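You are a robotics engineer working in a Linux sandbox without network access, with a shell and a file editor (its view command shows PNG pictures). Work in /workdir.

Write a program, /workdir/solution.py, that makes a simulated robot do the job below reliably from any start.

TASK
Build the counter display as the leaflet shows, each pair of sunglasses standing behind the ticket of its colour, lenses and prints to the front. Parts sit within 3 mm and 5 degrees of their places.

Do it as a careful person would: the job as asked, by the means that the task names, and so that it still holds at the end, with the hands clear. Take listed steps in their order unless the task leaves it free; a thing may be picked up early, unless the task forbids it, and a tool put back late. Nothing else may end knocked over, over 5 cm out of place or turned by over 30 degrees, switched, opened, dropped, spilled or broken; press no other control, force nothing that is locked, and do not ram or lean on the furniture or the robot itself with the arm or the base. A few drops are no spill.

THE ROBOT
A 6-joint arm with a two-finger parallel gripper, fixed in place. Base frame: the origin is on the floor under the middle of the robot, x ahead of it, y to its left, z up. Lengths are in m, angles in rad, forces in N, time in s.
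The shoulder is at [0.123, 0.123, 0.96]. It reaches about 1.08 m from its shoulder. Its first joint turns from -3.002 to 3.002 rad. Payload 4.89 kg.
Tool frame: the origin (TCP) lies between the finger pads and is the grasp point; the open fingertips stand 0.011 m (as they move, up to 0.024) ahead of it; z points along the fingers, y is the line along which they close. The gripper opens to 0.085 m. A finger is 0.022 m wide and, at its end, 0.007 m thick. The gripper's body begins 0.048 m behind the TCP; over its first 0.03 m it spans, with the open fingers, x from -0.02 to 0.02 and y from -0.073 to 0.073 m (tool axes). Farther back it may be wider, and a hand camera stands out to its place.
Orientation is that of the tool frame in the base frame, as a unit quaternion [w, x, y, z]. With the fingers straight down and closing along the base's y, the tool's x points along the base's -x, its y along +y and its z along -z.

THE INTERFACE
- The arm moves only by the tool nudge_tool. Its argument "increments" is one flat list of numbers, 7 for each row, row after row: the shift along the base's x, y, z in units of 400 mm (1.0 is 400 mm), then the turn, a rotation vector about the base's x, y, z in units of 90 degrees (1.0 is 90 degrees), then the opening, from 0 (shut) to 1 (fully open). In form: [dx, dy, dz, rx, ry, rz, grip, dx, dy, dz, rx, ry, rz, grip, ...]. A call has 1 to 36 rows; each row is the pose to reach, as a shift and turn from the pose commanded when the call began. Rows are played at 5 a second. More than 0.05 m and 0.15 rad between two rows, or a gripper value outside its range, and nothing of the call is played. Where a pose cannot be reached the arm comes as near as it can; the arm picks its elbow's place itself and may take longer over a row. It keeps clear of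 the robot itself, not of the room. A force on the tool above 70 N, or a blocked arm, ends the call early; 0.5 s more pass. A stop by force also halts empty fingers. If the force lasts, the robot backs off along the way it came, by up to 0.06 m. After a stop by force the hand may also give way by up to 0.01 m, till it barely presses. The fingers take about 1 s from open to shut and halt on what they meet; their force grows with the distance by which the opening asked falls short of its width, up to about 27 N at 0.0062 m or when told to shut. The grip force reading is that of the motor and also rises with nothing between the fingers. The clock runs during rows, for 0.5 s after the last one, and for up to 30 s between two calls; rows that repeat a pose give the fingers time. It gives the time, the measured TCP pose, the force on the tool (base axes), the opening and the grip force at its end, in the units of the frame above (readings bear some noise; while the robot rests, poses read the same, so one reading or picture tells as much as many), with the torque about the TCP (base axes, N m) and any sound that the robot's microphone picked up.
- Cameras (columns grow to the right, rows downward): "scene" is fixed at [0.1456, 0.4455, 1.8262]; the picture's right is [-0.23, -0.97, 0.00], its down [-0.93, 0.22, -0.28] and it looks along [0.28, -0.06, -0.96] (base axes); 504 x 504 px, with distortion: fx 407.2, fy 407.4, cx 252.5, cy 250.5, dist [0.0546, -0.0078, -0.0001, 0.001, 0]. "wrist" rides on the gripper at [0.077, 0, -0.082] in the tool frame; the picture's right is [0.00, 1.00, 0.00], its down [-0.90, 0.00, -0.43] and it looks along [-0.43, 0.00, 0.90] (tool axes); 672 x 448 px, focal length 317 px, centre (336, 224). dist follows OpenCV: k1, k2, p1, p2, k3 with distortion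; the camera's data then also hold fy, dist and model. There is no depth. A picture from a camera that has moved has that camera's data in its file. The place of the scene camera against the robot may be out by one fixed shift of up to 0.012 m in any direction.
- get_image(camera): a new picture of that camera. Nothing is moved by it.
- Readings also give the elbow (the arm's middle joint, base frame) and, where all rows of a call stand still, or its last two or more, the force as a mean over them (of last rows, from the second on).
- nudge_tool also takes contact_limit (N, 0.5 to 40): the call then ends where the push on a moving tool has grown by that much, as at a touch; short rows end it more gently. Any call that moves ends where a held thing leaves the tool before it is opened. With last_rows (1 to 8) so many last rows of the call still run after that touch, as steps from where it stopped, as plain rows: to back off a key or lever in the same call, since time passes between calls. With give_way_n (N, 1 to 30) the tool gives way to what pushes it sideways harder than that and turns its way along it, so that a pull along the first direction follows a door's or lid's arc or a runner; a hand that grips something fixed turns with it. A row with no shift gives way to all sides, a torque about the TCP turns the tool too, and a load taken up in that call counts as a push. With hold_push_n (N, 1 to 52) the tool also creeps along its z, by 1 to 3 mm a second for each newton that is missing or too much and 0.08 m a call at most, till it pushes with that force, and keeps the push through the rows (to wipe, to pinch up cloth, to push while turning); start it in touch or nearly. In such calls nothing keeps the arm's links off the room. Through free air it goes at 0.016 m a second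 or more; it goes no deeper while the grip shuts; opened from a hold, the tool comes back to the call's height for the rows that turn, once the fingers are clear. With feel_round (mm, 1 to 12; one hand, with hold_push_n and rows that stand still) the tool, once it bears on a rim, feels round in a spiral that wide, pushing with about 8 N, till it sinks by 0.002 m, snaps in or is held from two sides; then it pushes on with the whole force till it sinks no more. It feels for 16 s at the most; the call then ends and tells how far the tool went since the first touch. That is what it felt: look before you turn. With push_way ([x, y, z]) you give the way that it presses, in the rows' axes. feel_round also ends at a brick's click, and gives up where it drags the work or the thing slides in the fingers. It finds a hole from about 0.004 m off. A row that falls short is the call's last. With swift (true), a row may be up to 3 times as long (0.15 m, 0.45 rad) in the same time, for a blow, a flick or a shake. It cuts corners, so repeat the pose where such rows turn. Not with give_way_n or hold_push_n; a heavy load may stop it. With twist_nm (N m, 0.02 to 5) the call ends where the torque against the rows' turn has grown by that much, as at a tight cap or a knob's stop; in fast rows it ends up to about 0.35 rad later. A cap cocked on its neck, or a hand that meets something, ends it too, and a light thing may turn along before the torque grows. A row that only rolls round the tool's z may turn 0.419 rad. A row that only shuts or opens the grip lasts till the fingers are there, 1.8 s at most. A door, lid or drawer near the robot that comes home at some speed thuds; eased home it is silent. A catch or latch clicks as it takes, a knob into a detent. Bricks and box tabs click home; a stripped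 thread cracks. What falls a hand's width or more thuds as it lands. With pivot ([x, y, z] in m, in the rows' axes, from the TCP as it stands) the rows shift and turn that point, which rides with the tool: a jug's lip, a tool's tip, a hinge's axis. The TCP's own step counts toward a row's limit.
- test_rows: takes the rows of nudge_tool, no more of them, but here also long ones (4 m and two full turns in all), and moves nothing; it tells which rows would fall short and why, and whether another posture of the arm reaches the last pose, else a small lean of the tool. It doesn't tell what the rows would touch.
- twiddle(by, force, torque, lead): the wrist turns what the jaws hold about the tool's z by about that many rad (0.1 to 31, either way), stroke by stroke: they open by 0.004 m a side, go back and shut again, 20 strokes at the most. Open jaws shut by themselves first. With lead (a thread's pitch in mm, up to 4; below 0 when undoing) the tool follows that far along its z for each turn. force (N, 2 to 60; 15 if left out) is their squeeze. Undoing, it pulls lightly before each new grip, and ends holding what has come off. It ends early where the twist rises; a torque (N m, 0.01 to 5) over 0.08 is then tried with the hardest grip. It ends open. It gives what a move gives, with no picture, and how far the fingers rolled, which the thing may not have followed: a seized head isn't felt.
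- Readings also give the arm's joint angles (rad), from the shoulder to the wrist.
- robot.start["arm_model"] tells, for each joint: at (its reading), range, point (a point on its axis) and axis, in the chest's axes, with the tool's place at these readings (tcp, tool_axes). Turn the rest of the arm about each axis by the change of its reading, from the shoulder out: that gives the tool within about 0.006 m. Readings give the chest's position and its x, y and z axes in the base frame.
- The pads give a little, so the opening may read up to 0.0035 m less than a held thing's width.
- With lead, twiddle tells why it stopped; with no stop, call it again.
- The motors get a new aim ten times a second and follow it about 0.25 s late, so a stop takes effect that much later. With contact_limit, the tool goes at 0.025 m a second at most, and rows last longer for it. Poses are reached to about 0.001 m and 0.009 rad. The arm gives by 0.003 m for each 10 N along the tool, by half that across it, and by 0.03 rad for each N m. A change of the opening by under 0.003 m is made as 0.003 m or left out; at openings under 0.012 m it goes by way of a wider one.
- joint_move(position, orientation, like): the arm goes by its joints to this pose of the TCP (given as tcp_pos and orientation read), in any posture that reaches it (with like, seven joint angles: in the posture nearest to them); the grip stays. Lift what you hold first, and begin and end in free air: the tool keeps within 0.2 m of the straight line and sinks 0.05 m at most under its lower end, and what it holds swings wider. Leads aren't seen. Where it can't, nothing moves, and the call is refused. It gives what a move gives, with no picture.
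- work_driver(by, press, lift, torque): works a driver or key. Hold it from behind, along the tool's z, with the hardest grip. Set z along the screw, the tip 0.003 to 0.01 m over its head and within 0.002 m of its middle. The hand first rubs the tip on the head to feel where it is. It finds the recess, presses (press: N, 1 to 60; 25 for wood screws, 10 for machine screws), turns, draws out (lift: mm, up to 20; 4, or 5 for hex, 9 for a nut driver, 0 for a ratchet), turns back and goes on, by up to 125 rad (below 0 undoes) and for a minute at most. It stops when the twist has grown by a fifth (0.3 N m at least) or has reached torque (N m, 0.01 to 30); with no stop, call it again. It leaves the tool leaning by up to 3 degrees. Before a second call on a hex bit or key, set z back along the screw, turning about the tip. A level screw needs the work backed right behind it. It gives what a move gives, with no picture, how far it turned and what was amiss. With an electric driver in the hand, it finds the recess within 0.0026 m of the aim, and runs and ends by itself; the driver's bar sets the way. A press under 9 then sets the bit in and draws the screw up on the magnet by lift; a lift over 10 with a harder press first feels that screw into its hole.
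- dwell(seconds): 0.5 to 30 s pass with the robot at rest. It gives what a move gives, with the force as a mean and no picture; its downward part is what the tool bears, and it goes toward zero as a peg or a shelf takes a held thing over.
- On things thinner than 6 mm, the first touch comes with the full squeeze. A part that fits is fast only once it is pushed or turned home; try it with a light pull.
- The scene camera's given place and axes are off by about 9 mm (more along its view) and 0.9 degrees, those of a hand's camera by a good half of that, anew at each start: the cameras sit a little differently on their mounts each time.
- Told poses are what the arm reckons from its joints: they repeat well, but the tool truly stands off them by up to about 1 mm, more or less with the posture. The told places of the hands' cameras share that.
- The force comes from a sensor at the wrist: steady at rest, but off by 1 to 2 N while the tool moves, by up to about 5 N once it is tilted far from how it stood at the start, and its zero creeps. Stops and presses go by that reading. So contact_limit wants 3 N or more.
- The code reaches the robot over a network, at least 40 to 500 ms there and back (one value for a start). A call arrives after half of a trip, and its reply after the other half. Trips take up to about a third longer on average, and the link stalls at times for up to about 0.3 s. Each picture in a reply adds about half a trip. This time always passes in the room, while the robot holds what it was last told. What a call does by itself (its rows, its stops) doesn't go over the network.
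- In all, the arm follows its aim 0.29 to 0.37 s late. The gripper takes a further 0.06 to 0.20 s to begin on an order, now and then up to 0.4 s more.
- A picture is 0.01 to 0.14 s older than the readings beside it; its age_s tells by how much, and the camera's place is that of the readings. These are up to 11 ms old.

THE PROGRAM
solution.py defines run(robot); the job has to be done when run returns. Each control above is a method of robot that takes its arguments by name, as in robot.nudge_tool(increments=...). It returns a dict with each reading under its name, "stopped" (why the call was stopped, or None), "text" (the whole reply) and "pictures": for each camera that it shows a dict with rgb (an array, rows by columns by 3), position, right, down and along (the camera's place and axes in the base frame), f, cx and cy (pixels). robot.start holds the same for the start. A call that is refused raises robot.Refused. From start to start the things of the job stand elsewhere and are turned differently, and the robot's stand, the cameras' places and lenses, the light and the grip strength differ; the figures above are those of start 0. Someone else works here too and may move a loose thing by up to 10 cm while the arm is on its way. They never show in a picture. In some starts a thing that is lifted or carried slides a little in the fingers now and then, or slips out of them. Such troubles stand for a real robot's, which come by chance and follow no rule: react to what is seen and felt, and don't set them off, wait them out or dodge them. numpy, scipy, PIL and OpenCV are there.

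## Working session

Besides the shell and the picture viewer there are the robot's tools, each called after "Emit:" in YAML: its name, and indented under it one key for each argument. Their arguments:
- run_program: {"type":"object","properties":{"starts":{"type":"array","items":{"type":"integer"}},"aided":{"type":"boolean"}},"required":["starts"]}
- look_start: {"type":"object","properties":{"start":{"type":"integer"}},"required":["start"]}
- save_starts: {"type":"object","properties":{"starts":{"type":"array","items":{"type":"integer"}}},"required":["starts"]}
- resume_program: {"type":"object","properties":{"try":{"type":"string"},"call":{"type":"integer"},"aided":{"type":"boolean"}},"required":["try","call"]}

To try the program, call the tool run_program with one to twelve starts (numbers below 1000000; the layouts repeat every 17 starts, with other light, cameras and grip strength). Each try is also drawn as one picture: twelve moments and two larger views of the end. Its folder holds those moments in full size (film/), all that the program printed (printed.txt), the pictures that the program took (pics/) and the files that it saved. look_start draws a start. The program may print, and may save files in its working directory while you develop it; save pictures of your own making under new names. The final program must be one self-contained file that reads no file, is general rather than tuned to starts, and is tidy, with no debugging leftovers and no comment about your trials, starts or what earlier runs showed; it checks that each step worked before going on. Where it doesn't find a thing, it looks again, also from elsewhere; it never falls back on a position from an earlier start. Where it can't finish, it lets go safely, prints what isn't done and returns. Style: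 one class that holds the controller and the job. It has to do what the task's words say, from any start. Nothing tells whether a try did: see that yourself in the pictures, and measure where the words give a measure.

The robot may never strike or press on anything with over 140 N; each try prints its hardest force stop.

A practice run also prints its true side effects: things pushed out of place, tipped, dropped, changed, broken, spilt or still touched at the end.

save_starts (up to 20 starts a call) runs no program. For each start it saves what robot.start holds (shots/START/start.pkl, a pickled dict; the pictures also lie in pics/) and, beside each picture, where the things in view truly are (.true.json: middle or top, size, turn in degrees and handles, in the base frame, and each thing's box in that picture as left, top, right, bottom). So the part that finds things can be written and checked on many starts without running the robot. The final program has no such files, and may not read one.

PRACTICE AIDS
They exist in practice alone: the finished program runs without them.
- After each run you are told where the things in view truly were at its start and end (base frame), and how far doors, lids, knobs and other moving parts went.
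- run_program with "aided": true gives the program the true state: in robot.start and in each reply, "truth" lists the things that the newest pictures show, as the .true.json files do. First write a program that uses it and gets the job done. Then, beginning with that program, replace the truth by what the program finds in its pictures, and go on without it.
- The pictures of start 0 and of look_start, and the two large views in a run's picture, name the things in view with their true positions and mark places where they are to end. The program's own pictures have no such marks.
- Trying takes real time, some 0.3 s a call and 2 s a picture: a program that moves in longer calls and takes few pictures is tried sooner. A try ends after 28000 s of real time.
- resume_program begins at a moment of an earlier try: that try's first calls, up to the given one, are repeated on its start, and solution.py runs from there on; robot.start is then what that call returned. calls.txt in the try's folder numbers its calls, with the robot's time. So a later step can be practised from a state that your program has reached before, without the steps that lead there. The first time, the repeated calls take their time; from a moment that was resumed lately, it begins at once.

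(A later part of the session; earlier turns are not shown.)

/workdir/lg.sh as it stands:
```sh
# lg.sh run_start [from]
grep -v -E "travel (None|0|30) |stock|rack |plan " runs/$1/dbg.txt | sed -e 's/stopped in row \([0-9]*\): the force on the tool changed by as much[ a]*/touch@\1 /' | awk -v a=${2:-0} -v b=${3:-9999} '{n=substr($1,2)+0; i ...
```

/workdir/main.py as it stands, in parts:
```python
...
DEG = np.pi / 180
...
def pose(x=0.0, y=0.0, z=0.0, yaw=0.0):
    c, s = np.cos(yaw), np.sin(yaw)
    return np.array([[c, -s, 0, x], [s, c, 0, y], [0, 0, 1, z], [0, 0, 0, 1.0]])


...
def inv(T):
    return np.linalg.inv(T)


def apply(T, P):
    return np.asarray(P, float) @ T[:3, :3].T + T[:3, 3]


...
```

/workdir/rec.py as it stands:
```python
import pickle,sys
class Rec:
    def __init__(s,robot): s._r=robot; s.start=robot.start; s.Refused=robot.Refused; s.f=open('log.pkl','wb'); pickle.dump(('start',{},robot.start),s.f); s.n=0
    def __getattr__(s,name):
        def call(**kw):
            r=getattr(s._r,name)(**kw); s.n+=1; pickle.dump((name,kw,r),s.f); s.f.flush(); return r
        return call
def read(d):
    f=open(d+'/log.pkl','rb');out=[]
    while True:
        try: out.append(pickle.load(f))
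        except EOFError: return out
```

```bash
cd /workdir; cat ch.py; for r in 81 82 83 85 86; do echo == $r; python3 - <<EOF
import rec,numpy as np
L=rec.read('runs/039_start$r');last={}
for n,(a,k,r) in enumerate(L):
    tr=r.get('truth') or [];tr=tr['things'] if isinstance(tr,dict) else tr
    for t in tr:
        if 'cradle' in t['name'] and t['centre'][2]>0.785 and t['centre'][2]<0.80:
            key=tuple(np.round(np.array(t['centre'][:2])*15))
            v=t.get('tilt',0)
            if last.get(key,0)!=v: print(n,t['name'],t['centre'],v)
            last[key]=v
EOF
done 2>&1 | head -70
```

```text
# ch.py run name : when things whose name contains 'name' changed place (base frame)
import sys,rec,numpy as np
from main import pose,apply,inv,DEG
np.set_printoptions(suppress=True,precision=0)
L=rec.read('runs/'+sys.argv[1]);B=None;last={};a0=int(sys.argv[3]) if len(sys.argv)>3 else 0;a1=int(sys.argv[4]) if len(sys.argv)>4 else 9999;seen=[]
for n,(a,k,r) in enumerate(L):
    tr=r.get('truth') or [];tr=tr['things'] if isinstance(tr,dict) else tr
    for t in tr:
        if 'display base' in t['name']: B=pose(t['centre'][0]*1000,t['centre'][1]*1000,740,t['yaw']*DEG);by=t['yaw']
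    for t in tr:
        if any(x in t['name'] for x in sys.argv[2].split(',')):
            p=apply(inv(B),np.array(t['centre'])*1000)
            if not any(nm==t['name'] and np.linalg.norm(p-q)<2.5 and abs(ti-t.get('tilt',0))<3 for nm,q,ti in seen):
                seen.append((t['name'],p,t.get('tilt',0)))
                if a0<=n<=a1: print(n,t['name'],p,'yaw %.0f'%((t['yaw']-by+180)%360-180),'tilt',t.get('tilt',0))
== 81
291 display cradle [0.488, 0.468, 0.793] 1
292 display cradle [0.488, 0.468, 0.793] 0
409 display cradle [0.488, 0.468, 0.793] 1
422 display cradle [0.489, 0.468, 0.793] 0
454 display cradle [0.489, 0.468, 0.793] 1
455 display cradle [0.489, 0.468, 0.793] 0
488 display cradle [0.488, 0.468, 0.793] 1
490 display cradle [0.489, 0.468, 0.793] 0
499 display cradle [0.488, 0.468, 0.793] 1
510 display cradle [0.488, 0.468, 0.793] 0
524 display cradle [0.488, 0.468, 0.793] 1
534 display cradle [0.489, 0.468, 0.793] 0
535 display cradle [0.489, 0.468, 0.793] 1
536 display cradle [0.489, 0.468, 0.793] 0
655 display cradle [0.373, 0.593, 0.793] 2
== 82
463 display cradle [0.428, 0.547, 0.793] 2
488 display cradle [0.428, 0.547, 0.793] 3
== 83
564 display cradle [0.345, 0.629, 0.793] 3
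== 85
350 display cradle [0.399, 0.653, 0.793] 1
401 display cradle [0.518, 0.532, 0.793] 1
512 display cradle [0.398, 0.652, 0.793] 3
556 display cradle [0.518, 0.532, 0.793] 0
557 display cradle [0.518, 0.532, 0.793] 1
558 display cradle [0.519, 0.531, 0.794] 5
559 display cradle [0.518, 0.532, 0.793] 1
570 display cradle [0.518, 0.531, 0.793] 3
592 display cradle [0.517, 0.531, 0.793] 2
593 display cradle [0.518, 0.532, 0.793] 0
== 86
470 display cradle [0.536, 0.544, 0.793] 3
471 display cradle [0.535, 0.542, 0.793] 5
520 display cradle [0.535, 0.542, 0.793] 6
```

```bash
cd /workdir; grep -n "=====" runs/039_start82/dbg.txt | tail -9 | cut -c1-80; sh lg.sh 039_start82 455 492 | cut -c1-220
```

```text
273:#310 ===== cradle None [85.0 10.0 92.0]
294:#334 ===== ticket blue [-85.0 -81.5 57.0]
315:#359 ===== ticket yellow [85.0 -81.5 57.0]
337:#385 ===== ticket pink [-85.0 -9.50 107.0]
358:#411 ===== ticket green [85.0 -9.50 107.0]
396:#443 ===== sunglasses blue [-85.0 -56.0 58.0]
417:#468 ===== sunglasses yellow [85.0 -56.0 58.0]
439:#494 ===== sunglasses pink [-85.0 16.0 108.0]
461:#520 ===== sunglasses green [85.0 16.0 108.0]
#455 held sunglasses  (0.38 0.75 [0.01 0.00 -0.40] 0.13) 
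#457 held sunglasses  (0.40 0.73 [-0.02 0.06 -0.35] 0.12) 
#457 base 0.90 62 [0.31 0.52 -0.21] 0.04
#457 carrier cradle 0.82 321 [0.49 0.99 0.15] [-0.09 -0.00 -0.13]
#459 align [-0.40 0.73 -0.15]
#460 align [0.40 0.03 -0.35]
#461 align [0.10 0.03 -0.25]
#462 insert (0 -0.80) 2.55 [0.00 0.80 -1.20] [0.06 -0.80 2.55]
#468 base 0.90 157 [0.15 0.45 0.09] 0.02
#468 placed cradle 912 (0.76 0.66 [0.20 -0.05 0.31] [1.43 0.11 -0.14]) (0.76 0.66 [0.20 -0.05 0.31] [1.43 0.11 -0.14])
#468 placed sunglasses 1121 (0.81 0.48 [-0.32 -1.53 0.32] [1.15 0.06 -1.92]) (0.80 0.49 [-0.21 -1.39 0.47] [1.69 0.43 -1.86])
#468 ===== sunglasses yellow [85.0 -56.0 58.0]
#468 travel 70 0 14.6 [60.0 45.5]
#470 grasp 16.2 [-29.0 -2.21 52.5] 16.0 43.6
#472 pregrasp 0.80 700 [-0.02 0.11 0.40] [0.00 -0.00 -0.23]
#475 gripped 22.0 21.6 [0.30 0.30 -0.70] [0.32 -0.20 0.57]
#476 anchor 0.63 622 [-0.16 -0.25 0.03] 0.01
#478 held sunglasses  (0.47 0.75 [0.38 -0.02 -0.68] 0.05) 
#478 travel 180 0 1.50 [17.5 11.3]
#480 held sunglasses  (0.45 0.70 [0.26 0.09 -0.76] 0.08) 
#482 held sunglasses  (0.48 0.71 [0.27 0.05 -0.75] 0.07) 
#482 base 1.00 12 [-0.40 0.00 -0.10] -0.02
#482 carrier cradle 0.99 118 [-0.38 -0.36 -0.23] [0.36 0.03 0.11]
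#484 align [-0.04 0.61 0.12]
#485 align [0.26 -0.79 -0.18]
#486 align [-0.34 -0.19 0.42]
#487 align [0.16 0.81 0.02]
#488 insert (0 -0.80) 1.52 [0.60 0.30 -0.70] [0.30 -1.32 1.50]
```

```bash
cd /workdir; sh lg.sh 039_start86 443 475 | cut -c1-220; python3 ch.py 039_start86 'blue sun,blue tick' 400 560
```

```text
#445 base 0.84 582 [0.07 -0.35 -0.39] -0.01
#445 placed upright 285 (0.97 0.60 [0.29 -0.99 0.24] [0.63 0.23 0.36]) (0.97 0.60 [0.29 -0.99 0.24] [0.63 0.23 0.36])
#445 placed upright 301 (0.91 0.60 [-0.37 -0.86 0.11] [0.29 -0.03 0.69]) (0.91 0.60 [-0.37 -0.86 0.11] [0.29 -0.03 0.69])
#445 placed header 898 (0.90 0.73 [0.51 -0.23 0.25] [0.49 0.10 0.29]) (0.90 0.73 [0.51 -0.23 0.25] [0.49 0.10 0.29])
#445 placed tall post 158 (0.90 0.50 [0.32 -1.21 -0.10] [0.00 0.22 0.11]) (0.90 0.50 [0.32 -1.21 -0.10] [0.00 0.22 0.11])
#445 placed tall post 155 (0.91 0.49 [-0.35 -0.94 -0.08] [-0.02 0.05 0.15]) (0.91 0.49 [-0.35 -0.94 -0.08] [-0.02 0.05 0.15])
#445 placed cradle 2030 (0.90 0.70 [0.39 0.40 0.48] [0.19 0.04 -0.04]) (0.90 0.70 [0.39 0.40 0.48] [0.19 0.04 -0.04])
#445 placed cradle 2178 (0.90 0.70 [-0.27 0.48 0.41] [0.16 0.13 0.15]) (0.90 0.70 [-0.27 0.48 0.41] [0.16 0.13 0.15])
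#445 placed cradle 2383 (0.89 0.66 [0.19 -0.60 0.64] [0.21 0.15 0.13]) (0.89 0.66 [0.19 -0.60 0.64] [0.21 0.15 0.13])
#445 placed cradle 1918 (0.83 0.66 [-0.30 0.08 0.46] [0.18 0.11 0.62]) (0.83 0.66 [-0.30 0.08 0.46] [0.18 0.11 0.62])
#445 placed ticket 435 (0.72 0.52 [-0.24 0.02 -0.01] [-0.33 0.17 -0.01]) (0.77 0.52 [-0.54 -0.07 -0.58] [-0.74 2.21 -0.52])
#445 placed ticket 435 (0.83 0.46 [-0.02 0.31 -0.44] [-0.13 -0.15 0.63]) (0.91 0.47 [-0.48 -0.33 -0.60] [-3.86 2.37 0.15])
#445 placed ticket 432 (0.72 0.54 [0.54 -0.48 0.15] [-0.02 -0.16 -0.03]) (0.73 0.54 [0.56 -0.55 0.16] [-0.38 -0.37 -0.15])
#445 placed ticket 432 (0.77 0.60 [0.02 -0.31 0.01] [-0.24 0.59 1.80]) (0.75 0.60 [0.19 0.05 -0.25] [0.62 1.27 1.59])
#445 ===== sunglasses blue [-85.0 -56.0 58.0]
#447 grasp 16.6 [-29.0 -2.21 52.5] 16.0 43.6
#449 pregrasp 0.23 766 [-2.21 2.96 0.01] [0.00 0.00 1.09]
#449 SETBACK the sunglasses is no longer where it was
#449 ===== sunglasses blue [-85.0 -56.0 58.0]
#451 grasp 16.4 [-29.0 -2.21 52.5] 16.0 43.6
#453 pregrasp 0.46 740 [0.68 -0.88 -0.14] [0.00 -0.00 -0.98]
#456 gripped 24.1 21.6 [-1.90 -0.10 0.40] [0.07 -0.43 -0.29]
#457 anchor 0.37 705 [0.58 -0.30 0.00] 0.01
#459 held sunglasses  (0.18 0.38 [-0.15 0.03 -0.26] -0.02) 
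#459 travel 70 0 0.17 [24.0 10.9]
#461 held sunglasses  (0.13 0.41 [-0.09 -0.07 0.25] -0.07) 
#463 held sunglasses  (0.14 0.38 [0.30 0.00 -0.30] 0.05) 
#463 base 1.00 2 [-0.00 -0.33 0.27] -0.00
#463 carrier cradle 0.91 155 [0.65 0.71 0.37] [0.29 0.06 -0.45]
#465 align [0.02 -0.52 0.22]
#466 align [-0.58 0.28 -0.48]
#467 align [0.42 -0.52 0.22]
#468 align [0.52 0.18 -0.48]
#469 insert (0 -0.80) 2.82 [-1.60 -0.10 -0.20] [-0.71 -0.94 2.68]
#475 base 0.60 140 [0.43 -0.29 0.54] 0.08
#475 placed cradle 793 (0.56 0.57 [-0.72 -3.15 -0.17] [1.11 0.07 0.61]) (0.56 0.57 [-0.72 -3.15 -0.17] [1.11 0.07 0.61])
#475 placed sunglasses 1162 (0.41 0.25 [1.54 -1.33 -0.47] [0.43 0.02 -1.98]) (0.47 0.28 [5.07 -3.60 2.52] [7.98 0.81 -2.33])
#475 ===== sunglasses yellow [85.0 -56.0 58.0]
#475 travel 70 0 23.2 [60.0 56.3]
448 blue sunglasses [271.   8.  24.] yaw 3 tilt 0
458 blue sunglasses [272.   7.  53.] yaw 1 tilt 0
460 blue sunglasses [-110.  -57.  115.] yaw 0 tilt 0
462 blue sunglasses [-110.  -57.   96.] yaw 0 tilt 0
465 blue sunglasses [-110.  -57.   91.] yaw -1 tilt 0
469 blue sunglasses [-111.  -58.   84.] yaw 0 tilt 0
470 blue ticket [-85. -82.  68.] yaw 0 tilt 3
470 blue sunglasses [-110.  -59.   82.] yaw -1 tilt 3
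471 blue ticket [-85. -84.  67.] yaw 0 tilt 6
471 blue sunglasses [-110.  -62.   82.] yaw -1 tilt 5
```

```bash
cd /workdir; python3 ch.py 039_start86 'blue sun' 0 460; cat viz.py | head -40; python3 viz.py runs/039_start86 1 2 447 449 451 453
```

```text
0 blue sunglasses [327. -25.  24.] yaw 4 tilt 0
39 blue sunglasses [328.   4.  24.] yaw 4 tilt 0
448 blue sunglasses [271.   8.  24.] yaw 3 tilt 0
458 blue sunglasses [272.   7.  53.] yaw 1 tilt 0
460 blue sunglasses [-110.  -57.  115.] yaw 0 tilt 0
import sys,pickle,glob,numpy as np,cv2
import main,rec
from main import *
from dev import stack
np.set_printoptions(suppress=True,precision=2,linewidth=200)
FORMS={f.name:f for f in vars(main).values() if isinstance(f,Record) and hasattr(f,'P')}
class R: pass
def rundir(s): return s if '/' in str(s) else sorted(glob.glob('runs/*_start%s'%s))[-1]
def load(s,want=None):
    d=rundir(s);L=rec.read(d);r=R();r.start=L[0][2];c=DisplayBuilder(r);V={}
    for n,(name,kw,res) in enumerate(L[1:],1):
        if name=='get_image':
            if want is None or n in want:
                cam=kw['camera'];V[n]=c.make_view(res['pictures'][cam],cam=='wrist');V[n].n=n
        elif 'tcp_pos' in res: c.take_reading(res)
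    F=[];f=open(d+'/fits.pkl','rb')
    try:
        while True: F.append(pickle.load(f))
    except EOFError: pass
    c.eye=F[-1]['eye'];c.table=740.
    try: c.cast=pickle.load(open(d+'/state.pkl','rb'))['cast']
    except Exception: pass
    return c,V,F,L
def overlay(c,v,items,s=2,crop=None):
    im=cv2.resize(np.clip(v.rgb[...,::-1]*min(2,215/np.percentile(v.rgb,97)),0,255).astype(np.uint8),None,fx=s,fy=s,interpolation=cv2.INTER_CUBIC);U=[np.zeros((0,2))]
    for k,(m,T,others) in enumerate(items):
        uv=c.visible(v,m,T,others).uv
        U.append(uv)
        for p in uv: cv2.circle(im,tuple(np.clip(np.round(((p+.5)*s-.5)*16),-99999,99999).astype(int)),12,[(0,0,255),(0,255,0),(255,0,255),(255,255,0)][k%4],-1,cv2.LINE_AA,4)
    U=np.vstack(U)
    if crop is not None and len(U):
        a=(np.maximum(U.min(0)-crop,0)*s).astype(int);b=((U.max(0)+crop)*s).astype(int);im=im[a[1]:b[1],a[0]:b[0]]
    im=np.ascontiguousarray(im[::-1,::-1]);cv2.putText(im,str(v.n),(3,14),0,.5,(0,255,255));return im
def items(F,n,only=None):
    return [(f.get('mouth') or FORMS[f['form']],f['T'],[Record(form=FORMS[a],T=T) for a,T in f['others']]) for f in F if f['n']==n and f['views'][-1]==n and (only is None or only in f['form'])]
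if __name__=='__main__':
    # viz.py start scale percol n n n ...   (n:form crops to that form; n: draws nothing)
    s,per=float(sys.argv[2]),int(sys.argv[3]);specs=[a.split(':') for a in sys.argv[4:]]
    c,V,F,L=load(sys.argv[1],{int(a[0]) for a in specs})
    ims=[overlay(c,V[int(a[0])],items(F,int(a[0]),(a[1] or '-') if len(a)>1 else None),s,25 if len(a)>1 else None) for a in specs]
```

View /workdir/v/a.png

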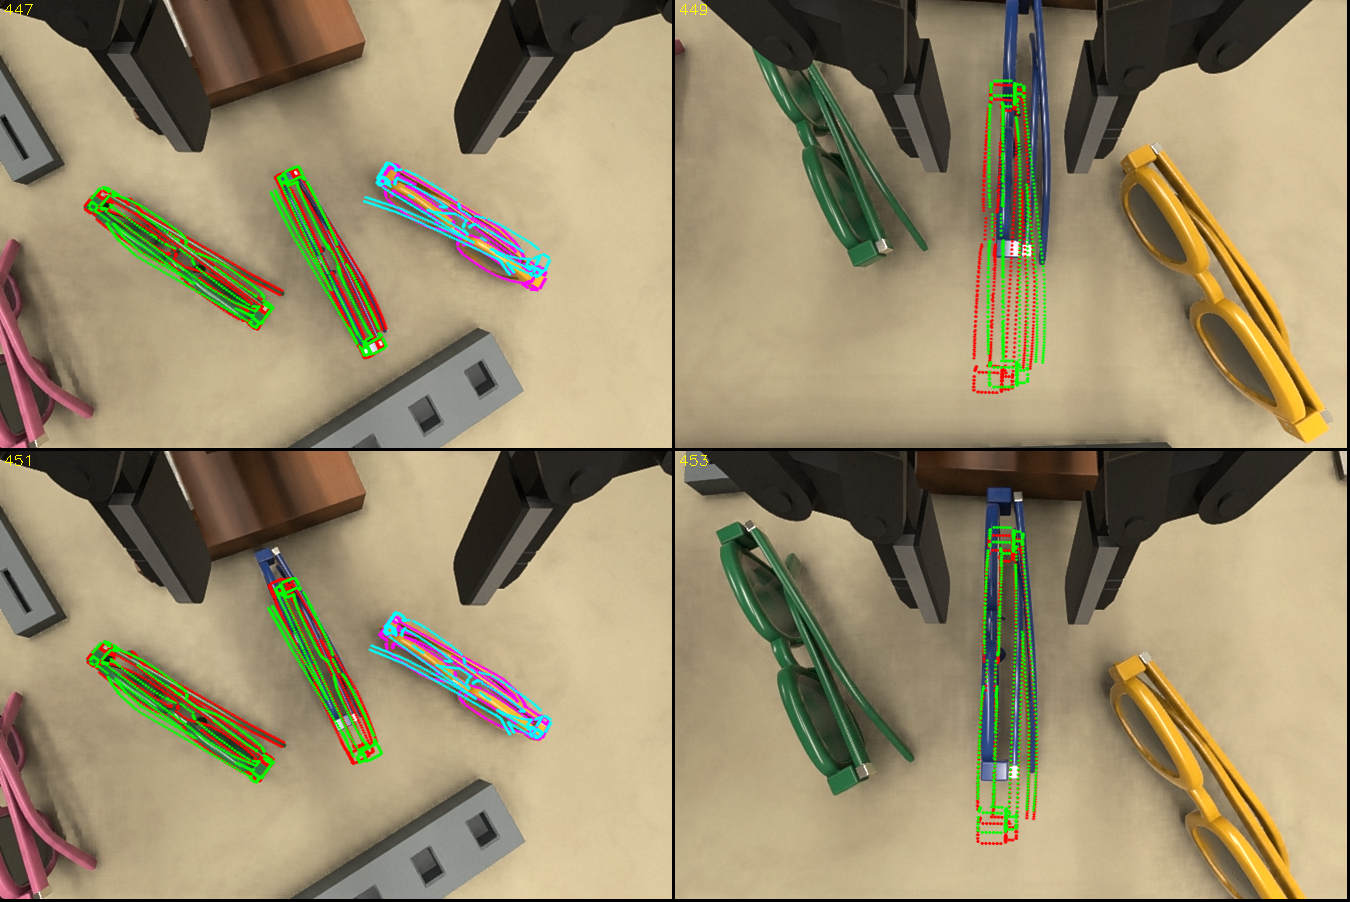

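```bash
cd /workdir; python3 ch.py 039_start81 'yellow tick' 360 560; sh lg.sh 039_start81 369 436 | cut -c1-200
```

```text
380 yellow ticket [ -44. -262.   53.] yaw 6 tilt 0
382 yellow ticket [  86. -102.  105.] yaw 0 tilt 0
384 yellow ticket [  85. -102.   85.] yaw 1 tilt 0
386 yellow ticket [ 86. -80.  84.] yaw 1 tilt 0
387 yellow ticket [ 85. -81.  80.] yaw 1 tilt 0
388 yellow ticket [ 85. -81.  76.] yaw 1 tilt 0
389 yellow ticket [ 85. -81.  69.] yaw 0 tilt 0
401 yellow ticket [ 84. -80. 106.] yaw 0 tilt 1
403 yellow ticket [ 84. -98. 102.] yaw 0 tilt 1
405 yellow ticket [ 85. -98.  82.] yaw 1 tilt 1
424 yellow ticket [ 87. -98. 104.] yaw 1 tilt 1
513 yellow ticket [ 84. -81. 126.] yaw 0 tilt 0
514 yellow ticket [ 87. -97. 106.] yaw 0 tilt 4
516 yellow ticket [ 87. -98.  86.] yaw 1 tilt 4
518 yellow ticket [ 85. -81.  86.] yaw 0 tilt 4
519 yellow ticket [ 86. -81.  81.] yaw 0 tilt 4
523 yellow ticket [ 86. -80.  78.] yaw 0 tilt 4
524 yellow ticket [ 86. -82.  72.] yaw -1 tilt 12
536 yellow ticket [ 79. -81. 109.] yaw -1 tilt 12
#369 base 0.92 238 [0.13 0.70 0.49] -0.12
#369 placed cradle 1269 (0.73 0.72 [-0.50 0.11 0.06] [0.51 0.26 0.13]) (0.73 0.72 [-0.50 0.11 0.06] [0.51 0.26 0.13])
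#369 placed ticket 296 (0.85 0.56 [-1.45 -1.11 0.50] [-0.20 0.06 0.58]) (0.79 0.55 [-1.28 0.20 0.60] [5.84 -0.53 0.02])
#369 ===== ticket yellow [85.0 -81.5 57.0]
#373 lettering ticket yellow 52.0 15.0 True
#373 grasp 6.96 [0.00 0.00 39.4] 0.00 25.0
#375 pregrasp 0.95 148 [-0.00 0.00 0.00] [-0.00 -0.00 -0.00]
#378 gripped 2.90 3.00 [0.20 0.40 0.40] [-1.21 -0.13 0.06]
#379 anchor 0.99 98 [0.09 -0.54 0.00] -0.01
#381 held ticket  (0.27 0.98 [-0.03 -0.04 -0.02] -0.04) 
#383 held ticket  (0.25 0.97 [-0.05 -0.11 0.07] -0.03) 
#385 held ticket  (0.25 0.98 [-0.06 -0.15 0.08] -0.03) 
#385 base 1.00 72 [0.29 -0.76 -0.58] 0.12
#385 carrier cradle 0.87 558 [-0.35 -0.30 -0.34] [0.03 0.10 -0.02]
#387 align [-0.12 -0.13 0.28]
#388 insert (0 0) 6.08 [0.00 0.20 -0.40] [0.16 -0.03 6.08]
#394 base 0.73 174 [-0.11 5.14 -0.72] -0.01
#394 placed cradle 1349 (0.74 0.58 [-0.35 -3.99 0.35] [0.15 0.13 0.03]) (0.74 0.58 [-0.35 -3.99 0.35] [0.15 0.13 0.03])
#394 placed ticket 281 (0.60 0.32 [-0.16 -1.43 0.27] [0.03 0.05 0.31]) (0.81 0.52 [-0.31 -5.50 1.66] [-0.46 -0.77 -0.14])
#394 NOTE askew
#394 SETBACK the ticket does not sit right
#394 ===== ticket yellow [85.0 -81.5 57.0]
#394 grasp 7.45 [0.00 0.00 39.4] 0.00 25.0
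#396 pregrasp 0.95 170 [1.18 1.06 -0.10] [0.05 -0.06 -0.02]
#399 gripped 2.90 3.00 [-0.30 0.30 -0.40] [0.04 0.16 0.21]
#400 anchor 0.70 111 [-0.54 0.74 0.01] 0.01
#402 held ticket  (0.17 0.69 [-0.10 -0.08 -0.11] -0.02) 
#404 held ticket  (0.25 0.94 [-0.12 0.21 -0.07] -0.02) 
#406 held ticket  (0.23 0.99 [-0.14 0.15 0.12] 0.01) 
#406 base 0.59 115 [-0.16 -0.71 -0.14] 0.01
#406 carrier cradle 0.83 569 [-0.56 -4.13 0.30] [-0.16 0.18 -0.19]
#408 align [-0.22 0.09 0.65]
#409 insert (0 0) 6.55 [0.30 0.40 -0.40] [-0.26 -0.12 6.55]
#415 base 0.56 355 [0.06 0.53 0.15] -0.00
#415 placed cradle 1270 (0.91 0.73 [-0.46 -4.63 0.73] [0.79 0.06 -0.88]) (0.91 0.73 [-0.46 -4.63 0.73] [0.79 0.06 -0.88])
#415 placed ticket 288 (0.83 0.54 [-1.07 -5.25 0.15] [-0.02 -0.01 -0.72]) (0.88 0.52 [-1.07 -5.69 0.04] [-2.43 0.20 -0.71])
#415 NOTE askew
#415 SETBACK the ticket does not sit right
#415 ===== ticket yellow [85.0 -81.5 57.0]
#415 grasp 10.5 [2.83 -0.00 39.2] 8.00 25.0
#417 pregrasp 0.91 158 [0.41 0.10 -0.08] [0.04 -0.07 0.41]
#420 gripped 2.90 3.00 [0.20 0.60 -0.40] [-0.34 0.14 -0.03]
#421 anchor 0.84 103 [-0.69 0.64 -0.00] 0.01
#423 held ticket  (0.27 0.90 [-0.04 0.07 0.11] -0.06) 
#425 held ticket  (0.31 0.99 [-0.08 0.11 0.18] -0.02) 
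#427 held ticket  (0.31 0.99 [-0.08 0.10 0.11] -0.02) 
#427 base 0.66 114 [-0.16 -1.17 -0.13] 0.08
#427 carrier cradle 0.80 610 [-0.68 -3.45 0.10] [-0.00 -0.00 -0.79]
#429 align [-0.07 -0.21 -0.21]
#430 insert (0 0) 6.79 [-0.30 0.40 -0.20] [0.10 -0.05 6.79]
#436 base 0.73 318 [0.00 1.24 0.03] -0.27
#436 placed cradle 1279 (0.86 0.70 [-0.27 -4.31 0.77] [-0.12 -0.22 -0.74]) (0.86 0.70 [-0.27 -4.31 0.77] [-0.12 -0.22 -0.74])
#436 placed ticket 282 (0.89 0.53 [-0.47 -4.31 0.53] [0.07 -0.09 -0.76]) (0.87 0.53 [-0.42 -4.25 0.65] [0.63 -0.34 -0.80])
#436 NOTE askew
#436 SETBACK the ticket does not sit right
#436 ===== ticket yellow [85.0 -81.5 57.0]
#436 grasp 10.4 [-2.83 0.00 39.2] 8.00 25.0
```

```bash
cd /workdir; cat > tl.py <<'EOF'
# final tilt of cradles, per run
import sys,glob,rec,numpy as np
from main import pose,apply,inv,DEG
for d in [d for a in sys.argv[1:] for d in sorted(glob.glob('runs/'+a+'*'))]:
    try: L=rec.read(d)
    except Exception as e: continue
    B=None;res={};first={};gl={}
    for n,(a,k,r) in enumerate(L):
        tr=r.get('truth') or [];tr=tr['things'] if isinstance(tr,dict) else tr
        for t in tr:
            if 'display base' in t['name']: B=pose(t['centre'][0]*1000,t['centre'][1]*1000,740,t['yaw']*DEG)
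        for t in tr:
            if B is None: continue
            p=apply(inv(B),np.array(t['centre'])*1000)
            if 'cradle' in t['name'] and abs(abs(p[0])-85)<6 and (abs(p[2]-53)<2.5 or abs(p[2]-103)<2.5):
                key=('L' if p[0]<0 else 'R')+('f' if p[2]<70 else 'b');res[key]=t.get('tilt',0)
                if res[key]>=2: first.setdefault(key,n)
            if 'sungl' in t['name'] and abs(abs(p[0])-85)<8 and (abs(p[2]-82)<2.5 or abs(p[2]-132)<2.5):
                key=('L' if p[0]<0 else 'R')+('f' if p[2]<100 else 'b');gl[key]=p[1]-(-56 if p[2]<100 else 16)
    if res: print(d[5:],' '.join('%s t%d%s y%.1f'%(k,res[k],'@%d'%first[k] if k in first else '',gl.get(k,np.nan)) for k in sorted(res)))
EOF
python3 tl.py 030 031 032 033 034 035 036 039 2>&1 | head -60
```

```text
030_start62 Lb t0 y0.6 Lf t0 y1.0 Rb t0 y0.0 Rf t0 y0.2
031_start68 Lb t0 y0.2 Lf t0 y0.1 Rb t0 ynan Rf t0 y3.0
031_start69 Lb t0 y-0.6 Lf t0@831 y-1.7 Rb t0@549 ynan Rf t0@699 y-0.4
031_start70 Lb t0@703 y-0.9 Lf t0 ynan Rb t0 ynan Rf t0@652 y0.3
032_start70 Lb t0 ynan Lf t0 ynan Rb t0 ynan Rf t0 ynan
033_start70 Lb t0 ynan Lf t0 y0.8 Rb t0 ynan Rf t0 ynan
034_start70 Lb t0 y-0.8 Lf t0 ynan Rb t0@81 y-0.1 Rf t0 y0.3
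036_start72 Lb t0@562 y0.9 Lf t0 y2.1 Rb t0 ynan Rf t0 ynan
036_start73 Lb t0 y1.0 Lf t0 y2.0 Rb t0 ynan Rf t0 y0.0
036_start74 Lb t0 y0.3 Lf t0 y1.6 Rb t0 ynan Rf t0 y0.8
036_start75 Lb t0 y-0.4 Lf t0 y0.2 Rb t0 ynan Rf t0 y1.5
036_start76 Lb t0@302 y1.5 Lf t0@477 y2.4 Rb t0 ynan Rf t0 y1.7
036_start77 Lb t0 y0.8 Lf t0 y1.2 Rb t0 ynan Rf t0 y-0.4
039_start81 Lb t0 y0.1 Lf t2@655 y-1.5 Rb t0 ynan Rf t0 y1.0
039_start82 Lb t0 y0.2 Lf t3@463 y-1.3 Rb t0 ynan Rf t0 y-0.5
039_start83 Lb t0 y0.2 Lf t3@564 y-0.7 Rb t0 ynan
039_start84 Lb t0 y-0.3 Lf t0@503 y1.6 Rb t0 ynan Rf t0 y-1.4
039_start85 Lb t2@620 y-1.2 Lf t3@512 y-2.0 Rb t1 ynan Rf t0@558 y2.4
039_start86 Lb t0 y-1.3 Lf t6@470 ynan Rb t0 ynan Rf t0 y1.0
039_start87 Lb t0 y0.1 Lf t0 y0.4 Rb t1 ynan Rf t0 y1.7
039_start88 Lb t1 y-1.9 Lf t1 y-2.1 Rb t0 ynan Rf t0 y0.9
```

```bash
cd /workdir; cat > ts.py <<'EOF'
# ts.py run x y from to : truth of things near a post, per call
import sys,rec,numpy as np
from main import pose,apply,inv,DEG
np.set_printoptions(suppress=True,precision=1)
L=rec.read('runs/'+sys.argv[1]);x,y,a0,a1=map(int,sys.argv[2:6]);B=None;last=''
for n,(a,k,r) in enumerate(L):
    tr=r.get('truth') or [];tr=tr['things'] if isinstance(tr,dict) else tr
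    for t in tr:
        if 'display base' in t['name']: B=pose(t['centre'][0]*1000,t['centre'][1]*1000,740,t['yaw']*DEG);by=t['yaw']
    if not a0<=n<=a1: continue
    o=[]
    for t in tr:
        p=apply(inv(B),np.array(t['centre'])*1000)-(x,y,0)
        if abs(p[0])<40 and -35<p[1]<25 and 'base' not in t['name']: o.append('%s%s t%d'%(t['name'].split()[-1][:4],p,t.get('tilt',0)))
    s=' '.join(sorted(o))
    if 'tcp_pos' in r: print(n,apply(inv(B),np.array(r['tcp_pos'])*1000)-(x,y,0),'g%.1f'%(r['finger_gap']*1000),'fz%.1f'%r['ft_force'][2],s if s!=last else '');last=s
EOF
python3 ts.py 039_start82 -85 -56 458 467; python3 ts.py 039_start85 -85 -56 508 538;python3 ts.py 039_start85 85 -56 553 596
```

```text
458 [-30.3  -2.9 123.1] g22.0 fz-1.5 crad[ 0.5 -5.6 53. ] t0 post[ 0.4  0.1 29. ] t0 sung[ 1.1 -0.6 95. ] t0 tick[  0.8 -25.4  69. ] t0
459 [-31.5  -3.  117.9] g22.0 fz-1.4 crad[ 0.5 -5.6 53. ] t0 post[ 0.4  0.1 29. ] t0 sung[ 0.4 -1.3 90. ] t1 tick[  0.8 -25.4  69. ] t0
460 [-30.4  -2.9 117.7] g22.0 fz-1.2 crad[ 0.5 -5.6 53. ] t0 post[ 0.4  0.1 29. ] t0 sung[ 1.1 -0.6 90. ] t1 tick[  0.8 -25.4  69. ] t0
461 [-30.7  -3.2 117.8] g22.0 fz-1.2 crad[ 0.5 -5.6 53. ] t0 post[ 0.4  0.1 29. ] t0 sung[ 0.4 -1.3 89. ] t0 tick[  0.8 -25.4  69. ] t0
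462 [-30.7  -3.  111.6] g22.0 fz-1.2 crad[ 0.5 -5.6 53. ] t0 post[ 0.4  0.1 29. ] t0 sung[ 1.1 -0.6 83. ] t0 tick[  0.8 -25.4  69. ] t0
463 [-30.7  -3.  111.6] g28.8 fz-1.0 crad[ 1.2 -6.3 53. ] t2 post[ 0.4  0.1 29. ] t1 sung[ 0.4 -1.3 82. ] t2 tick[  0.9 -26.8  68. ] t2
464 [-30.6  -3.4 147. ] g28.8 fz-1.8 
466 [-46.3 -68.5 158.7] g28.8 fz0.2 
467 [-46.4 -68.4 158.7] g85.2 fz0.2 
508 [-31.4  -4.2 116.9] g22.1 fz0.2 crad[ 0.5 -5.6 53. ] t1 post[ 0.4  0.1 29. ] t0 sung[ 0.4 -1.3 89. ] t0 tick[  0.8 -25.4  69. ] t1
509 [-30.7  -3.3 117.1] g22.1 fz0.0 crad[ 0.5 -5.6 53. ] t1 post[ 0.4  0.1 29. ] t0 sung[ 1.1 -0.6 89. ] t1 tick[  0.8 -25.4  69. ] t1
510 [-31.2  -4.2 117. ] g22.1 fz-0.1 crad[ 0.5 -5.6 53. ] t1 post[ 0.4  0.1 29. ] t0 sung[ 0.4 -1.3 89. ] t1 tick[  0.8 -25.4  69. ] t1
511 [-31.3  -4.2 110.4] g22.1 fz0.3 crad[ 0.5 -5.6 53. ] t1 post[ 0.4  0.1 29. ] t0 sung[ 0.4 -1.3 83. ] t1 tick[  0.8 -25.4  69. ] t1
512 [-31.3  -4.2 110.5] g28.7 fz0.6 crad[ 0.5 -7.  53. ] t3 post[ 1.1 -0.6 29. ] t2 sung[-0.2 -3.5 82. ] t3 tick[  0.9 -28.2  68. ] t3
513 [-31.3  -4.5 145.4] g28.7 fz0.1 
515 [-46.2 -60.7 148.9] g28.7 fz1.9 
516 [-46.1 -60.8 149. ] g85.1 fz1.8 
518 [-31.9  -7.2 150.8] g30.0 fz0.4 
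520 [-31.5  -6.4 136.5] g30.0 fz0.4 
521 [-30.7  -7.1 110.3] g30.0 fz0.7 
522 [-30.7  -7.1 110.4] g22.1 fz1.0 crad[ 0.5 -7.  53. ] t3 post[ 1.1 -0.6 29. ] t3 sung[ 0.5 -4.2 82. ] t3 tick[  0.9 -28.2  68. ] t3
524 [-31.3  -8.1 145.7] g22.1 fz-0.3 crad[-0.2 -7.7 53. ] t3 post[ 1.1 -0.6 29. ] t3 sung[ -0.2  -4.9 117. ] t3 tick[  0.9 -28.2  68. ] t3
526 [-29.5  -3.4 143.6] g22.1 fz-0.3 crad[-0.2 -7.7 53. ] t3 post[ 1.1 -0.6 29. ] t3 sung[  1.1  -0.6 115. ] t1 tick[  0.9 -28.2  68. ] t3
528 [-29.7  -2.7 122.8] g22.1 fz-0.1 crad[-0.2 -7.7 53. ] t3 post[ 1.1 -0.6 29. ] t3 sung[ 1.1  0.8 94. ] t1 tick[  0.9 -28.2  68. ] t3
530 [-29.7  -3.9 123.5] g22.1 fz0.2 crad[-0.2 -7.7 53. ] t3 post[ 1.1 -0.6 29. ] t3 sung[ 1.8 -1.3 95. ] t1 tick[  0.9 -28.2  68. ] t3
531 [-29.8  -4.4 118.5] g22.1 fz0.1 crad[-0.2 -7.7 53. ] t3 post[ 1.1 -0.6 29. ] t3 sung[ 1.1 -2.  90. ] t1 tick[  0.9 -28.2  68. ] t3
532 [-29.9  -4.5 111.5] g22.1 fz0.4 crad[-0.2 -7.7 53. ] t3 post[ 1.1 -0.6 29. ] t3 sung[ 1.1 -2.  83. ] t1 tick[  0.9 -28.2  68. ] t3
533 [-29.9  -4.5 111.5] g28.7 fz0.6 crad[-0.2 -7.7 53. ] t3 post[ 1.1 -0.6 29. ] t3 sung[ 1.1 -2.  82. ] t3 tick[  0.9 -28.2  68. ] t3
534 [-29.7  -4.6 145.6] g28.7 fz-0.1 
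536 [-45.8 -62.5 149.6] g28.7 fz1.5 
537 [-45.8 -62.5 149.7] g85.1 fz1.6 
553 [-28.7  -1.6 124. ] g22.1 fz0.3 crad[ 0.2 -4.  53. ] t1 post[ 0.1  1.6 29. ] t0 sung[ 2.2  0.9 93. ] t5 tick[ -0.1 -24.6  69. ] t1
554 [-29.5  -2.2 118.8] g22.1 fz0.2 crad[ 0.2 -4.  53. ] t1 post[ 0.1  1.6 29. ] t0 sung[ 1.5  0.2 88. ] t5 tick[ -0.1 -24.6  69. ] t1
555 [-28.4  -2.3 118.5] g22.1 fz0.3 crad[ 0.2 -4.  53. ] t1 post[ 0.1  1.6 29. ] t0 sung[ 3.   0.3 87. ] t5 tick[ -0.1 -24.6  69. ] t1
556 [-29.   -3.1 118.5] g22.1 fz-0.3 crad[ 0.2 -4.  53. ] t0 post[ 0.1  1.6 29. ] t0 sung[ 2.3 -0.5 87. ] t5 tick[  0.6 -23.8  69. ] t0
557 [-28.8  -2.  118.5] g22.1 fz0.0 crad[ 0.2 -4.  53. ] t1 post[ 0.1  1.6 29. ] t0 sung[ 2.2  0.9 88. ] t5 tick[ -0.1 -24.6  69. ] t1
558 [-29.   -1.8 113.5] g22.1 fz1.4 crad[ 1.6 -4.  54. ] t5 post[ 0.8  0.9 29. ] t2 sung[ 2.2  0.9 82. ] t5 tick[  3.4 -23.8  69. ] t5
559 [-29.   -1.9 119.3] g22.1 fz-0.3 crad[ 0.2 -4.  53. ] t1 post[ 0.1  1.6 29. ] t0 sung[ 2.2  0.9 88. ] t5 tick[  0.6 -23.8  69. ] t1
561 [-29.1  -1.9 131.7] g22.1 fz-0.4 crad[ 0.2 -4.  53. ] t1 post[ 0.1  1.6 29. ] t0 sung[  1.5   0.2 100. ] t5 tick[  0.6 -23.8  69. ] t1
563 [-29.2  -2.  143.2] g22.1 fz-0.2 crad[ 0.2 -4.  53. ] t1 post[ 0.1  1.6 29. ] t0 sung[  2.2   0.9 113. ] t4 tick[  0.6 -23.8  69. ] t1
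565 [-28.6  -0.9 124.2] g22.1 fz0.3 crad[ 0.2 -4.  53. ] t1 post[ 0.1  1.6 29. ] t0 sung[ 2.9  1.7 94. ] t5 tick[  0.6 -23.8  69. ] t1
567 [-30.1  -1.6 123.3] g22.1 fz0.2 crad[ 0.2 -4.  53. ] t1 post[ 0.1  1.6 29. ] t0 sung[ 2.2  0.9 93. ] t4 tick[  0.6 -23.8  69. ] t1
568 [-30.7  -2.7 118.9] g22.1 fz-0.1 crad[ 0.2 -4.  53. ] t1 post[ 0.1  1.6 29. ] t0 sung[ 1.5  0.2 89. ] t3 tick[  0.6 -23.8  69. ] t1
569 [-30.3  -2.  118.8] g22.1 fz-0.1 crad[ 0.2 -4.  53. ] t1 post[ 0.1  1.6 29. ] t0 sung[ 2.2  0.9 88. ] t3 tick[  0.6 -23.8  69. ] t1
570 [-30.4  -2.2 112. ] g22.1 fz1.2 crad[ 0.9 -4.7 53. ] t3 post[ 0.1  1.6 29. ] t0 sung[ 1.5  0.2 82. ] t3 tick[  2.  -23.8  69. ] t3
571 [-30.2  -2.4 111.3] g28.4 fz0.1 crad[ 0.2 -5.5 53. ] t3 post[ 0.8  0.9 29. ] t2 sung[ 0.2 -2.6 82. ] t3 tick[ -0.1 -26.   68. ] t3
572 [-30.2  -2.5 145.6] g28.4 fz-0.1 crad[ 1.  -6.1 53. ] t3 post[ 0.8  0.9 29. ] t2 sung[ 0.2 -2.6 82. ] t3 tick[  0.6 -26.7  68. ] t3
574 [-47.  -59.8 148.9] g28.4 fz1.6 
575 [-46.9 -59.9 148.8] g85.1 fz1.7 
577 [-31.3  -5.4 150.1] g35.6 fz0.9 
579 [-31.7  -5.9 135.8] g35.6 fz0.9 
580 [-32.3  -5.6 110. ] g35.6 fz0.5 
581 [-32.3  -5.6 110. ] g22.1 fz0.8 crad[ 0.2 -5.5 53. ] t3 post[ 0.8  0.9 29. ] t2 sung[ 0.2 -2.6 82. ] t3 tick[ -0.1 -26.   68. ] t3
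583 [-32.   -6.7 145.6] g22.1 fz-0.3 crad[ 1.  -6.1 53. ] t3 post[ 0.8  0.9 29. ] t2 sung[  0.9  -3.3 118. ] t3 tick[ -0.1 -26.   68. ] t3
585 [-31.8  -1.8 142.5] g22.1 fz0.3 crad[ 1.  -6.1 53. ] t3 post[ 0.8  0.9 29. ] t2 sung[  0.8   0.9 114. ] t0 tick[ -0.1 -26.   68. ] t3
587 [-31.8  -1.6 122.9] g22.1 fz0.3 crad[ 1.  -6.1 53. ] t3 post[ 0.8  0.9 29. ] t2 sung[ 0.8  0.9 95. ] t0 tick[ -0.1 -26.   68. ] t3
589 [-31.5  -1.5 122.2] g22.1 fz0.5 crad[ 1.  -6.1 53. ] t3 post[ 0.8  0.9 29. ] t2 sung[ 1.5  1.6 94. ] t1 tick[ -0.1 -26.   68. ] t3
590 [-31.3  -3.3 117.5] g22.1 fz0.3 crad[ 1.  -6.1 53. ] t3 post[ 0.8  0.9 29. ] t2 sung[ 1.6 -1.2 89. ] t1 tick[ -0.1 -26.   68. ] t3
591 [-30.7  -2.5 117.4] g22.1 fz0.7 crad[ 1.  -6.1 53. ] t3 post[ 0.8  0.9 29. ] t2 sung[ 1.5  0.2 89. ] t1 tick[ -0.1 -26.   68. ] t3
592 [-30.8  -2.2 109.9] g22.1 fz0.8 crad[ 0.2 -5.5 53. ] t2 post[ 0.8  0.9 29. ] t2 sung[ 2.2  0.9 82. ] t1 tick[  0.6 -25.3  68. ] t2
593 [-30.8  -2.2 109.9] g28.7 fz0.8 crad[ 0.2 -4.  53. ] t0 post[ 0.1  1.6 29. ] t0 sung[ 2.2  2.4 82. ] t0 tick[  0.6 -23.8  69. ] t0
594 [-30.9  -2.2 145.5] g28.7 fz0.0 
596 [-46.5 -61.1 150.3] g28.7 fz2.1 
```

```bash
cd /workdir; cat > gr.py <<'EOF'
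# glasses relative to their cradle before and after release
import sys,glob,rec,numpy as np
from main import pose,apply,inv,DEG
np.set_printoptions(suppress=True,precision=1)
for d in [d for a in sys.argv[1:] for d in sorted(glob.glob('runs/'+a+'*'))]:
    L=rec.read(d);B=None;prev=None;out=[]
    for n,(a,k,r) in enumerate(L):
        tr=r.get('truth') or [];tr=tr['things'] if isinstance(tr,dict) else tr
        for t in tr:
            if 'display base' in t['name']: B=pose(t['centre'][0]*1000,t['centre'][1]*1000,740,t['yaw']*DEG)
        if 'tcp_pos' not in r or B is None: continue
        tcp=np.array(r['tcp_pos'])*1000;cur=None
        G=[t for t in tr if 'sungl' in t['name'] and np.linalg.norm(np.array(t['centre'])*1000-tcp)<60]
        if G:
            g=apply(inv(B),np.array(G[0]['centre'])*1000)
            C=[(apply(inv(B),np.array(t['centre'])*1000),t.get('tilt',0)) for t in tr if 'cradle' in t['name']]
            C=[c for c in C if np.linalg.norm(g-c[0]-(0,6,29))<8]
            if C: cur=(g,G[0].get('tilt',0),C[0][0],C[0][1],r['finger_gap']*1000,G[0]['name'][:4])
        if cur and prev and prev[4]<26<cur[4]:
            out.append('%s%s %.1f z%.0f t%d>%.1f%s'%(cur[5][:1],'f' if cur[0][2]<100 else 'b',prev[0][1]-prev[2][1]-6,prev[0][2]-cur[0][2],prev[1],cur[0][1]-prev[2][1]-6,' TIP%d'%cur[3] if cur[3]>1 else ''))
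        prev=cur
    print(d[5:],' | '.join(out))
EOF
python3 gr.py 02[5-9] 030 031 036 039 2>&1 | grep '>' | head -60
```

```text
030_start62 gb -0.4 z1 t1>0.4
031_start68 bf -1.0 z2 t0>0.4 | yf 0.4 z2 t0>1.1 | pb -0.3 z1 t0>0.4
031_start69 bf -1.7 z1 t7>-2.0 | yf -0.8 z1 t2>-2.4 | pb -0.9 z7 t6>2.0 | pb -1.0 z0 t0>-0.4
031_start70 yf -1.1 z1 t0>-3.9 TIP3 | yf -1.0 z0 t1>1.2 | pb -0.6 z3 t4>0.8 | pb -1.1 z0 t0>-1.1
036_start72 bf -0.4 z1 t1>1.0 | pb -1.7 z1 t0>-1.7 TIP2
036_start73 bf 0.0 z1 t0>1.0 | yf 0.0 z1 t0>1.0 | pb 0.0 z0 t0>0.0
036_start74 bf -0.3 z2 t1>1.1 | yf -0.3 z1 t0>0.4 | pb -0.3 z1 t1>0.4
036_start75 bf -0.3 z1 t0>0.4 | yf -1.1 z1 t0>-1.1 | pb 0.4 z0 t0>0.4
036_start76 bf -0.7 z0 t3>-0.5 | yf 0.4 z2 t1>1.2 | pb 0.4 z1 t0>1.2 | bf -0.4 z2 t0>1.8
036_start77 bf -0.4 z0 t0>0.3 | yf -1.0 z1 t1>-0.4 | pb 0.4 z1 t0>0.4
039_start81 bf -0.1 z1 t1>0.7 | bf -0.9 z1 t1>-1.7 TIP2 | yf -0.4 z1 t0>-0.4 | pb 0.4 z1 t0>0.4
039_start82 bf -1.0 z1 t0>-1.8 TIP2 | yf -1.0 z0 t1>-1.0 | pb -1.0 z1 t0>-0.3
039_start83 bf -1.1 z2 t0>-0.4 | bf -1.8 z1 t0>-3.9 TIP3 | bf -0.3 z2 t0>0.4 TIP3 | pb -2.5 z1 t0>-1.0
039_start84 bf -1.8 z1 t1>-3.9 TIP4 | bf -0.3 z2 t0>3.2 | yf -1.1 z0 t1>-1.1 | pb -1.8 z2 t1>-1.1
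039_start85 bf -1.8 z1 t1>-3.9 TIP3 | bf -0.3 z1 t1>-0.3 TIP3 | yf -1.0 z0 t3>-3.9 TIP3 | yf 0.4 z0 t1>1.8 | pb -1.0 z1 t0>-1.8 TIP2
039_start86 yf -1.8 z1 t0>-0.4 | pb -0.9 z0 t1>-0.9
039_start87 bf -0.2 z1 t0>0.5 | yf -1.0 z1 t0>0.4 | pb -0.4 z1 t0>0.4
039_start88 bf -0.4 z1 t0>-1.1 | yf 0.4 z2 t0>1.1 | pb -1.0 z0 t0>-1.0
```

```bash
cd /workdir; sh lg.sh 039_start84 95 125 | cut -c1-200; python3 ch.py 039_start84 'mirror' 0 460; sh lg.sh 039_start88 35 112 | cut -c1-160
```

```text
#99 base 0.85 539 [0.28 0.16 -0.50] 0.05
#99 placed upright 521 (0.75 0.56 [0.28 1.71 0.14] [-0.20 -0.12 -0.13]) (0.75 0.56 [0.28 1.71 0.14] [-0.20 -0.12 -0.13])
#99 ===== mirror None [0.00 74.0 22.0]
#101 grasp 4.22 [-3.68 0.00 130.8] 16.0 25.0
#103 pregrasp 0.13 192 [0.93 0.99 -0.05] [-0.05 0.01 0.36]
#106 gripped 0.00 3.00 [0.70 0.90 1.00] [0.14 0.36 0.09]
#108 SETBACK the fingers did not get hold of the mirror
#108 ===== mirror None [0.00 74.0 22.0]
#110 moved? mirror stand None 0.44 185 ()
#112 grasp 4.39 [-3.68 0.00 130.8] 16.0 25.0
#114 pregrasp 0.08 348 [0.35 0.37 0.01] [-0.02 0.02 0.67]
#117 gripped 0.00 3.00 [0.50 0.10 0.10] [0.25 0.33 -0.04]
#119 SETBACK the fingers did not get hold of the mirror
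#119 ===== mirror None [0.00 74.0 22.0]
#121 moved? mirror stand None 0.37 185 ()
#123 grasp 6.27 [-5.43 0.00 130.2] 24.0 25.0
#125 pregrasp 0.01 266 [-0.02 0.46 -0.04] [-0.02 0.02 0.17]
#35 edge 1.00
#35 spare 15.2
#35 ===== upright None [-75.0 74.0 6.00]
#37 grasp 3.86 [0.00 0.00 158.3] 0.00 42.0
#39 pregrasp 0.85 227 [-0.11 -0.21 0.11] [-0.21 0.19 -0.21]
#42 gripped 19.9 20.0 [-0.20 -0.80 0.70] [0.45 0.41 -0.16]
#43 anchor 0.70 124 [0.02 0.47 -0.01] 0.03
#45 held upright  (0.58 0.67 [0.50 -0.09 -0.50] 0.23) 
#47 held upright  (0.56 0.69 [0.29 -0.09 -0.20] 0.15) 
#49 held upright  (0.58 0.67 [0.27 -0.07 -0.18] 0.13) 
#49 base 0.99 331 [0.07 -0.07 -0.43] -0.07
#51 align [-0.33 -0.56 0.42]
#52 align [0.07 0.14 -0.48]
#53   move touch@9 [0.47 0.34 22.2] gap 19.9 F [0.00 -0.10 1.20] ()
#53 insert (0 0) 16.2 [0.00 -0.10 1.20] [-0.01 1.06 16.2]
#55 held upright J (0.57 0.75 [0.80 0.07 -0.50] 1.55) 
#57 held upright J (0.59 0.68 [0.80 0.07 -0.50] 1.43) 
#59 held upright  (0.58 0.70 [0.30 -0.02 -0.38] 0.12) 
#61 held upright  (0.59 0.71 [0.30 0.00 -0.38] 0.10) 
#61 base 0.92 331 [-0.03 0.04 0.16] 0.04
#63 align [-0.44 -0.07 -0.23]
#64 align [-0.24 -0.07 -0.53]
#65   move touch@10 [0.16 0.13 22.3] gap 19.9 F [0.10 -0.70 0.80] ()
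#65 insert (0 0) 16.3 [0.10 -0.70 0.80] [-0.29 -0.51 16.3]
#67 held upright J (0.58 0.78 [0.85 0.06 -0.65] 1.59) 
#69 held upright J (0.59 0.71 [0.84 0.08 -0.55] 1.90) 
#71 held upright  (0.57 0.64 [0.28 0.02 -0.49] 0.10) 
#73 held upright  (0.57 0.69 [0.25 0.04 -0.50] 0.10) 
#73 base 0.91 330 [-0.03 -0.29 -0.05] -0.01
#75 align [-0.24 0.18 -0.36]
#76   move touch@9 [0.16 -0.42 22.6] gap 19.9 F [0.70 -0.30 0.70] ()
#76 insert (0 0) 16.6 [0.70 -0.30 0.70] [-0.10 -0.08 16.6]
#78 held upright J (0.57 0.76 [0.83 0.04 -0.58] 1.84) 
#80 held upright J (0.59 0.72 [0.88 0.09 -0.62] 1.87) 
#82 held upright  (0.58 0.65 [0.17 0.04 -0.44] 0.12) 
#84 held upright  (0.58 0.64 [0.15 0.06 -0.46] 0.07) 
#84 base 0.89 327 [-0.17 0.36 -0.16] 0.08
#86 align [-0.51 -0.31 -0.34]
#87 align [0.39 0.19 0.56]
#88 align [-0.81 -0.31 -0.74]
#89 align [0.19 0.39 -0.14]
#90   move touch@9 [0.59 -0.41 22.3] gap 19.9 F [-0.20 -0.10 1.10] ()
#90 insert (1.50 1.50) 16.3 [-0.20 -0.10 1.10] [2.21 1.64 16.3]
#92 held upright J (0.59 0.78 [0.83 0.04 -0.58] 1.91) 
#94 held upright J (0.59 0.73 [0.83 0.05 -0.58] 1.91) 
#94 SETBACK the upright did not go into its seat
#97 held upright  (0.64 0.57 [0.07 0.00 -0.45] 0.14) 
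#98   move touch@26 [-0.09 -0.33 6.49] gap 19.9 F [-0.10 -0.50 1.60] ()
#98 rested [-0.10 -0.50 1.60] [0.63 0.68 0.49]
#100 ===== upright None [-75.0 74.0 6.00]
#102 grasp 2.82 [0.00 0.00 158.3] 0.00 42.0
#104 pregrasp 0.67 269 [1.20 -0.35 0.01] [-0.06 -0.37 0.25]
#107 gripped 19.9 20.0 [-0.20 -0.80 1.30] [0.19 -0.21 0.06]
#108 anchor 0.56 212 [0.65 0.09 0.01] -0.02
#110 held upright  (0.46 0.55 [-0.08 -0.09 0.05] -0.06) (0.55 0.85 [-0.76 -0.15 -0.52] -2.45) SLID
```

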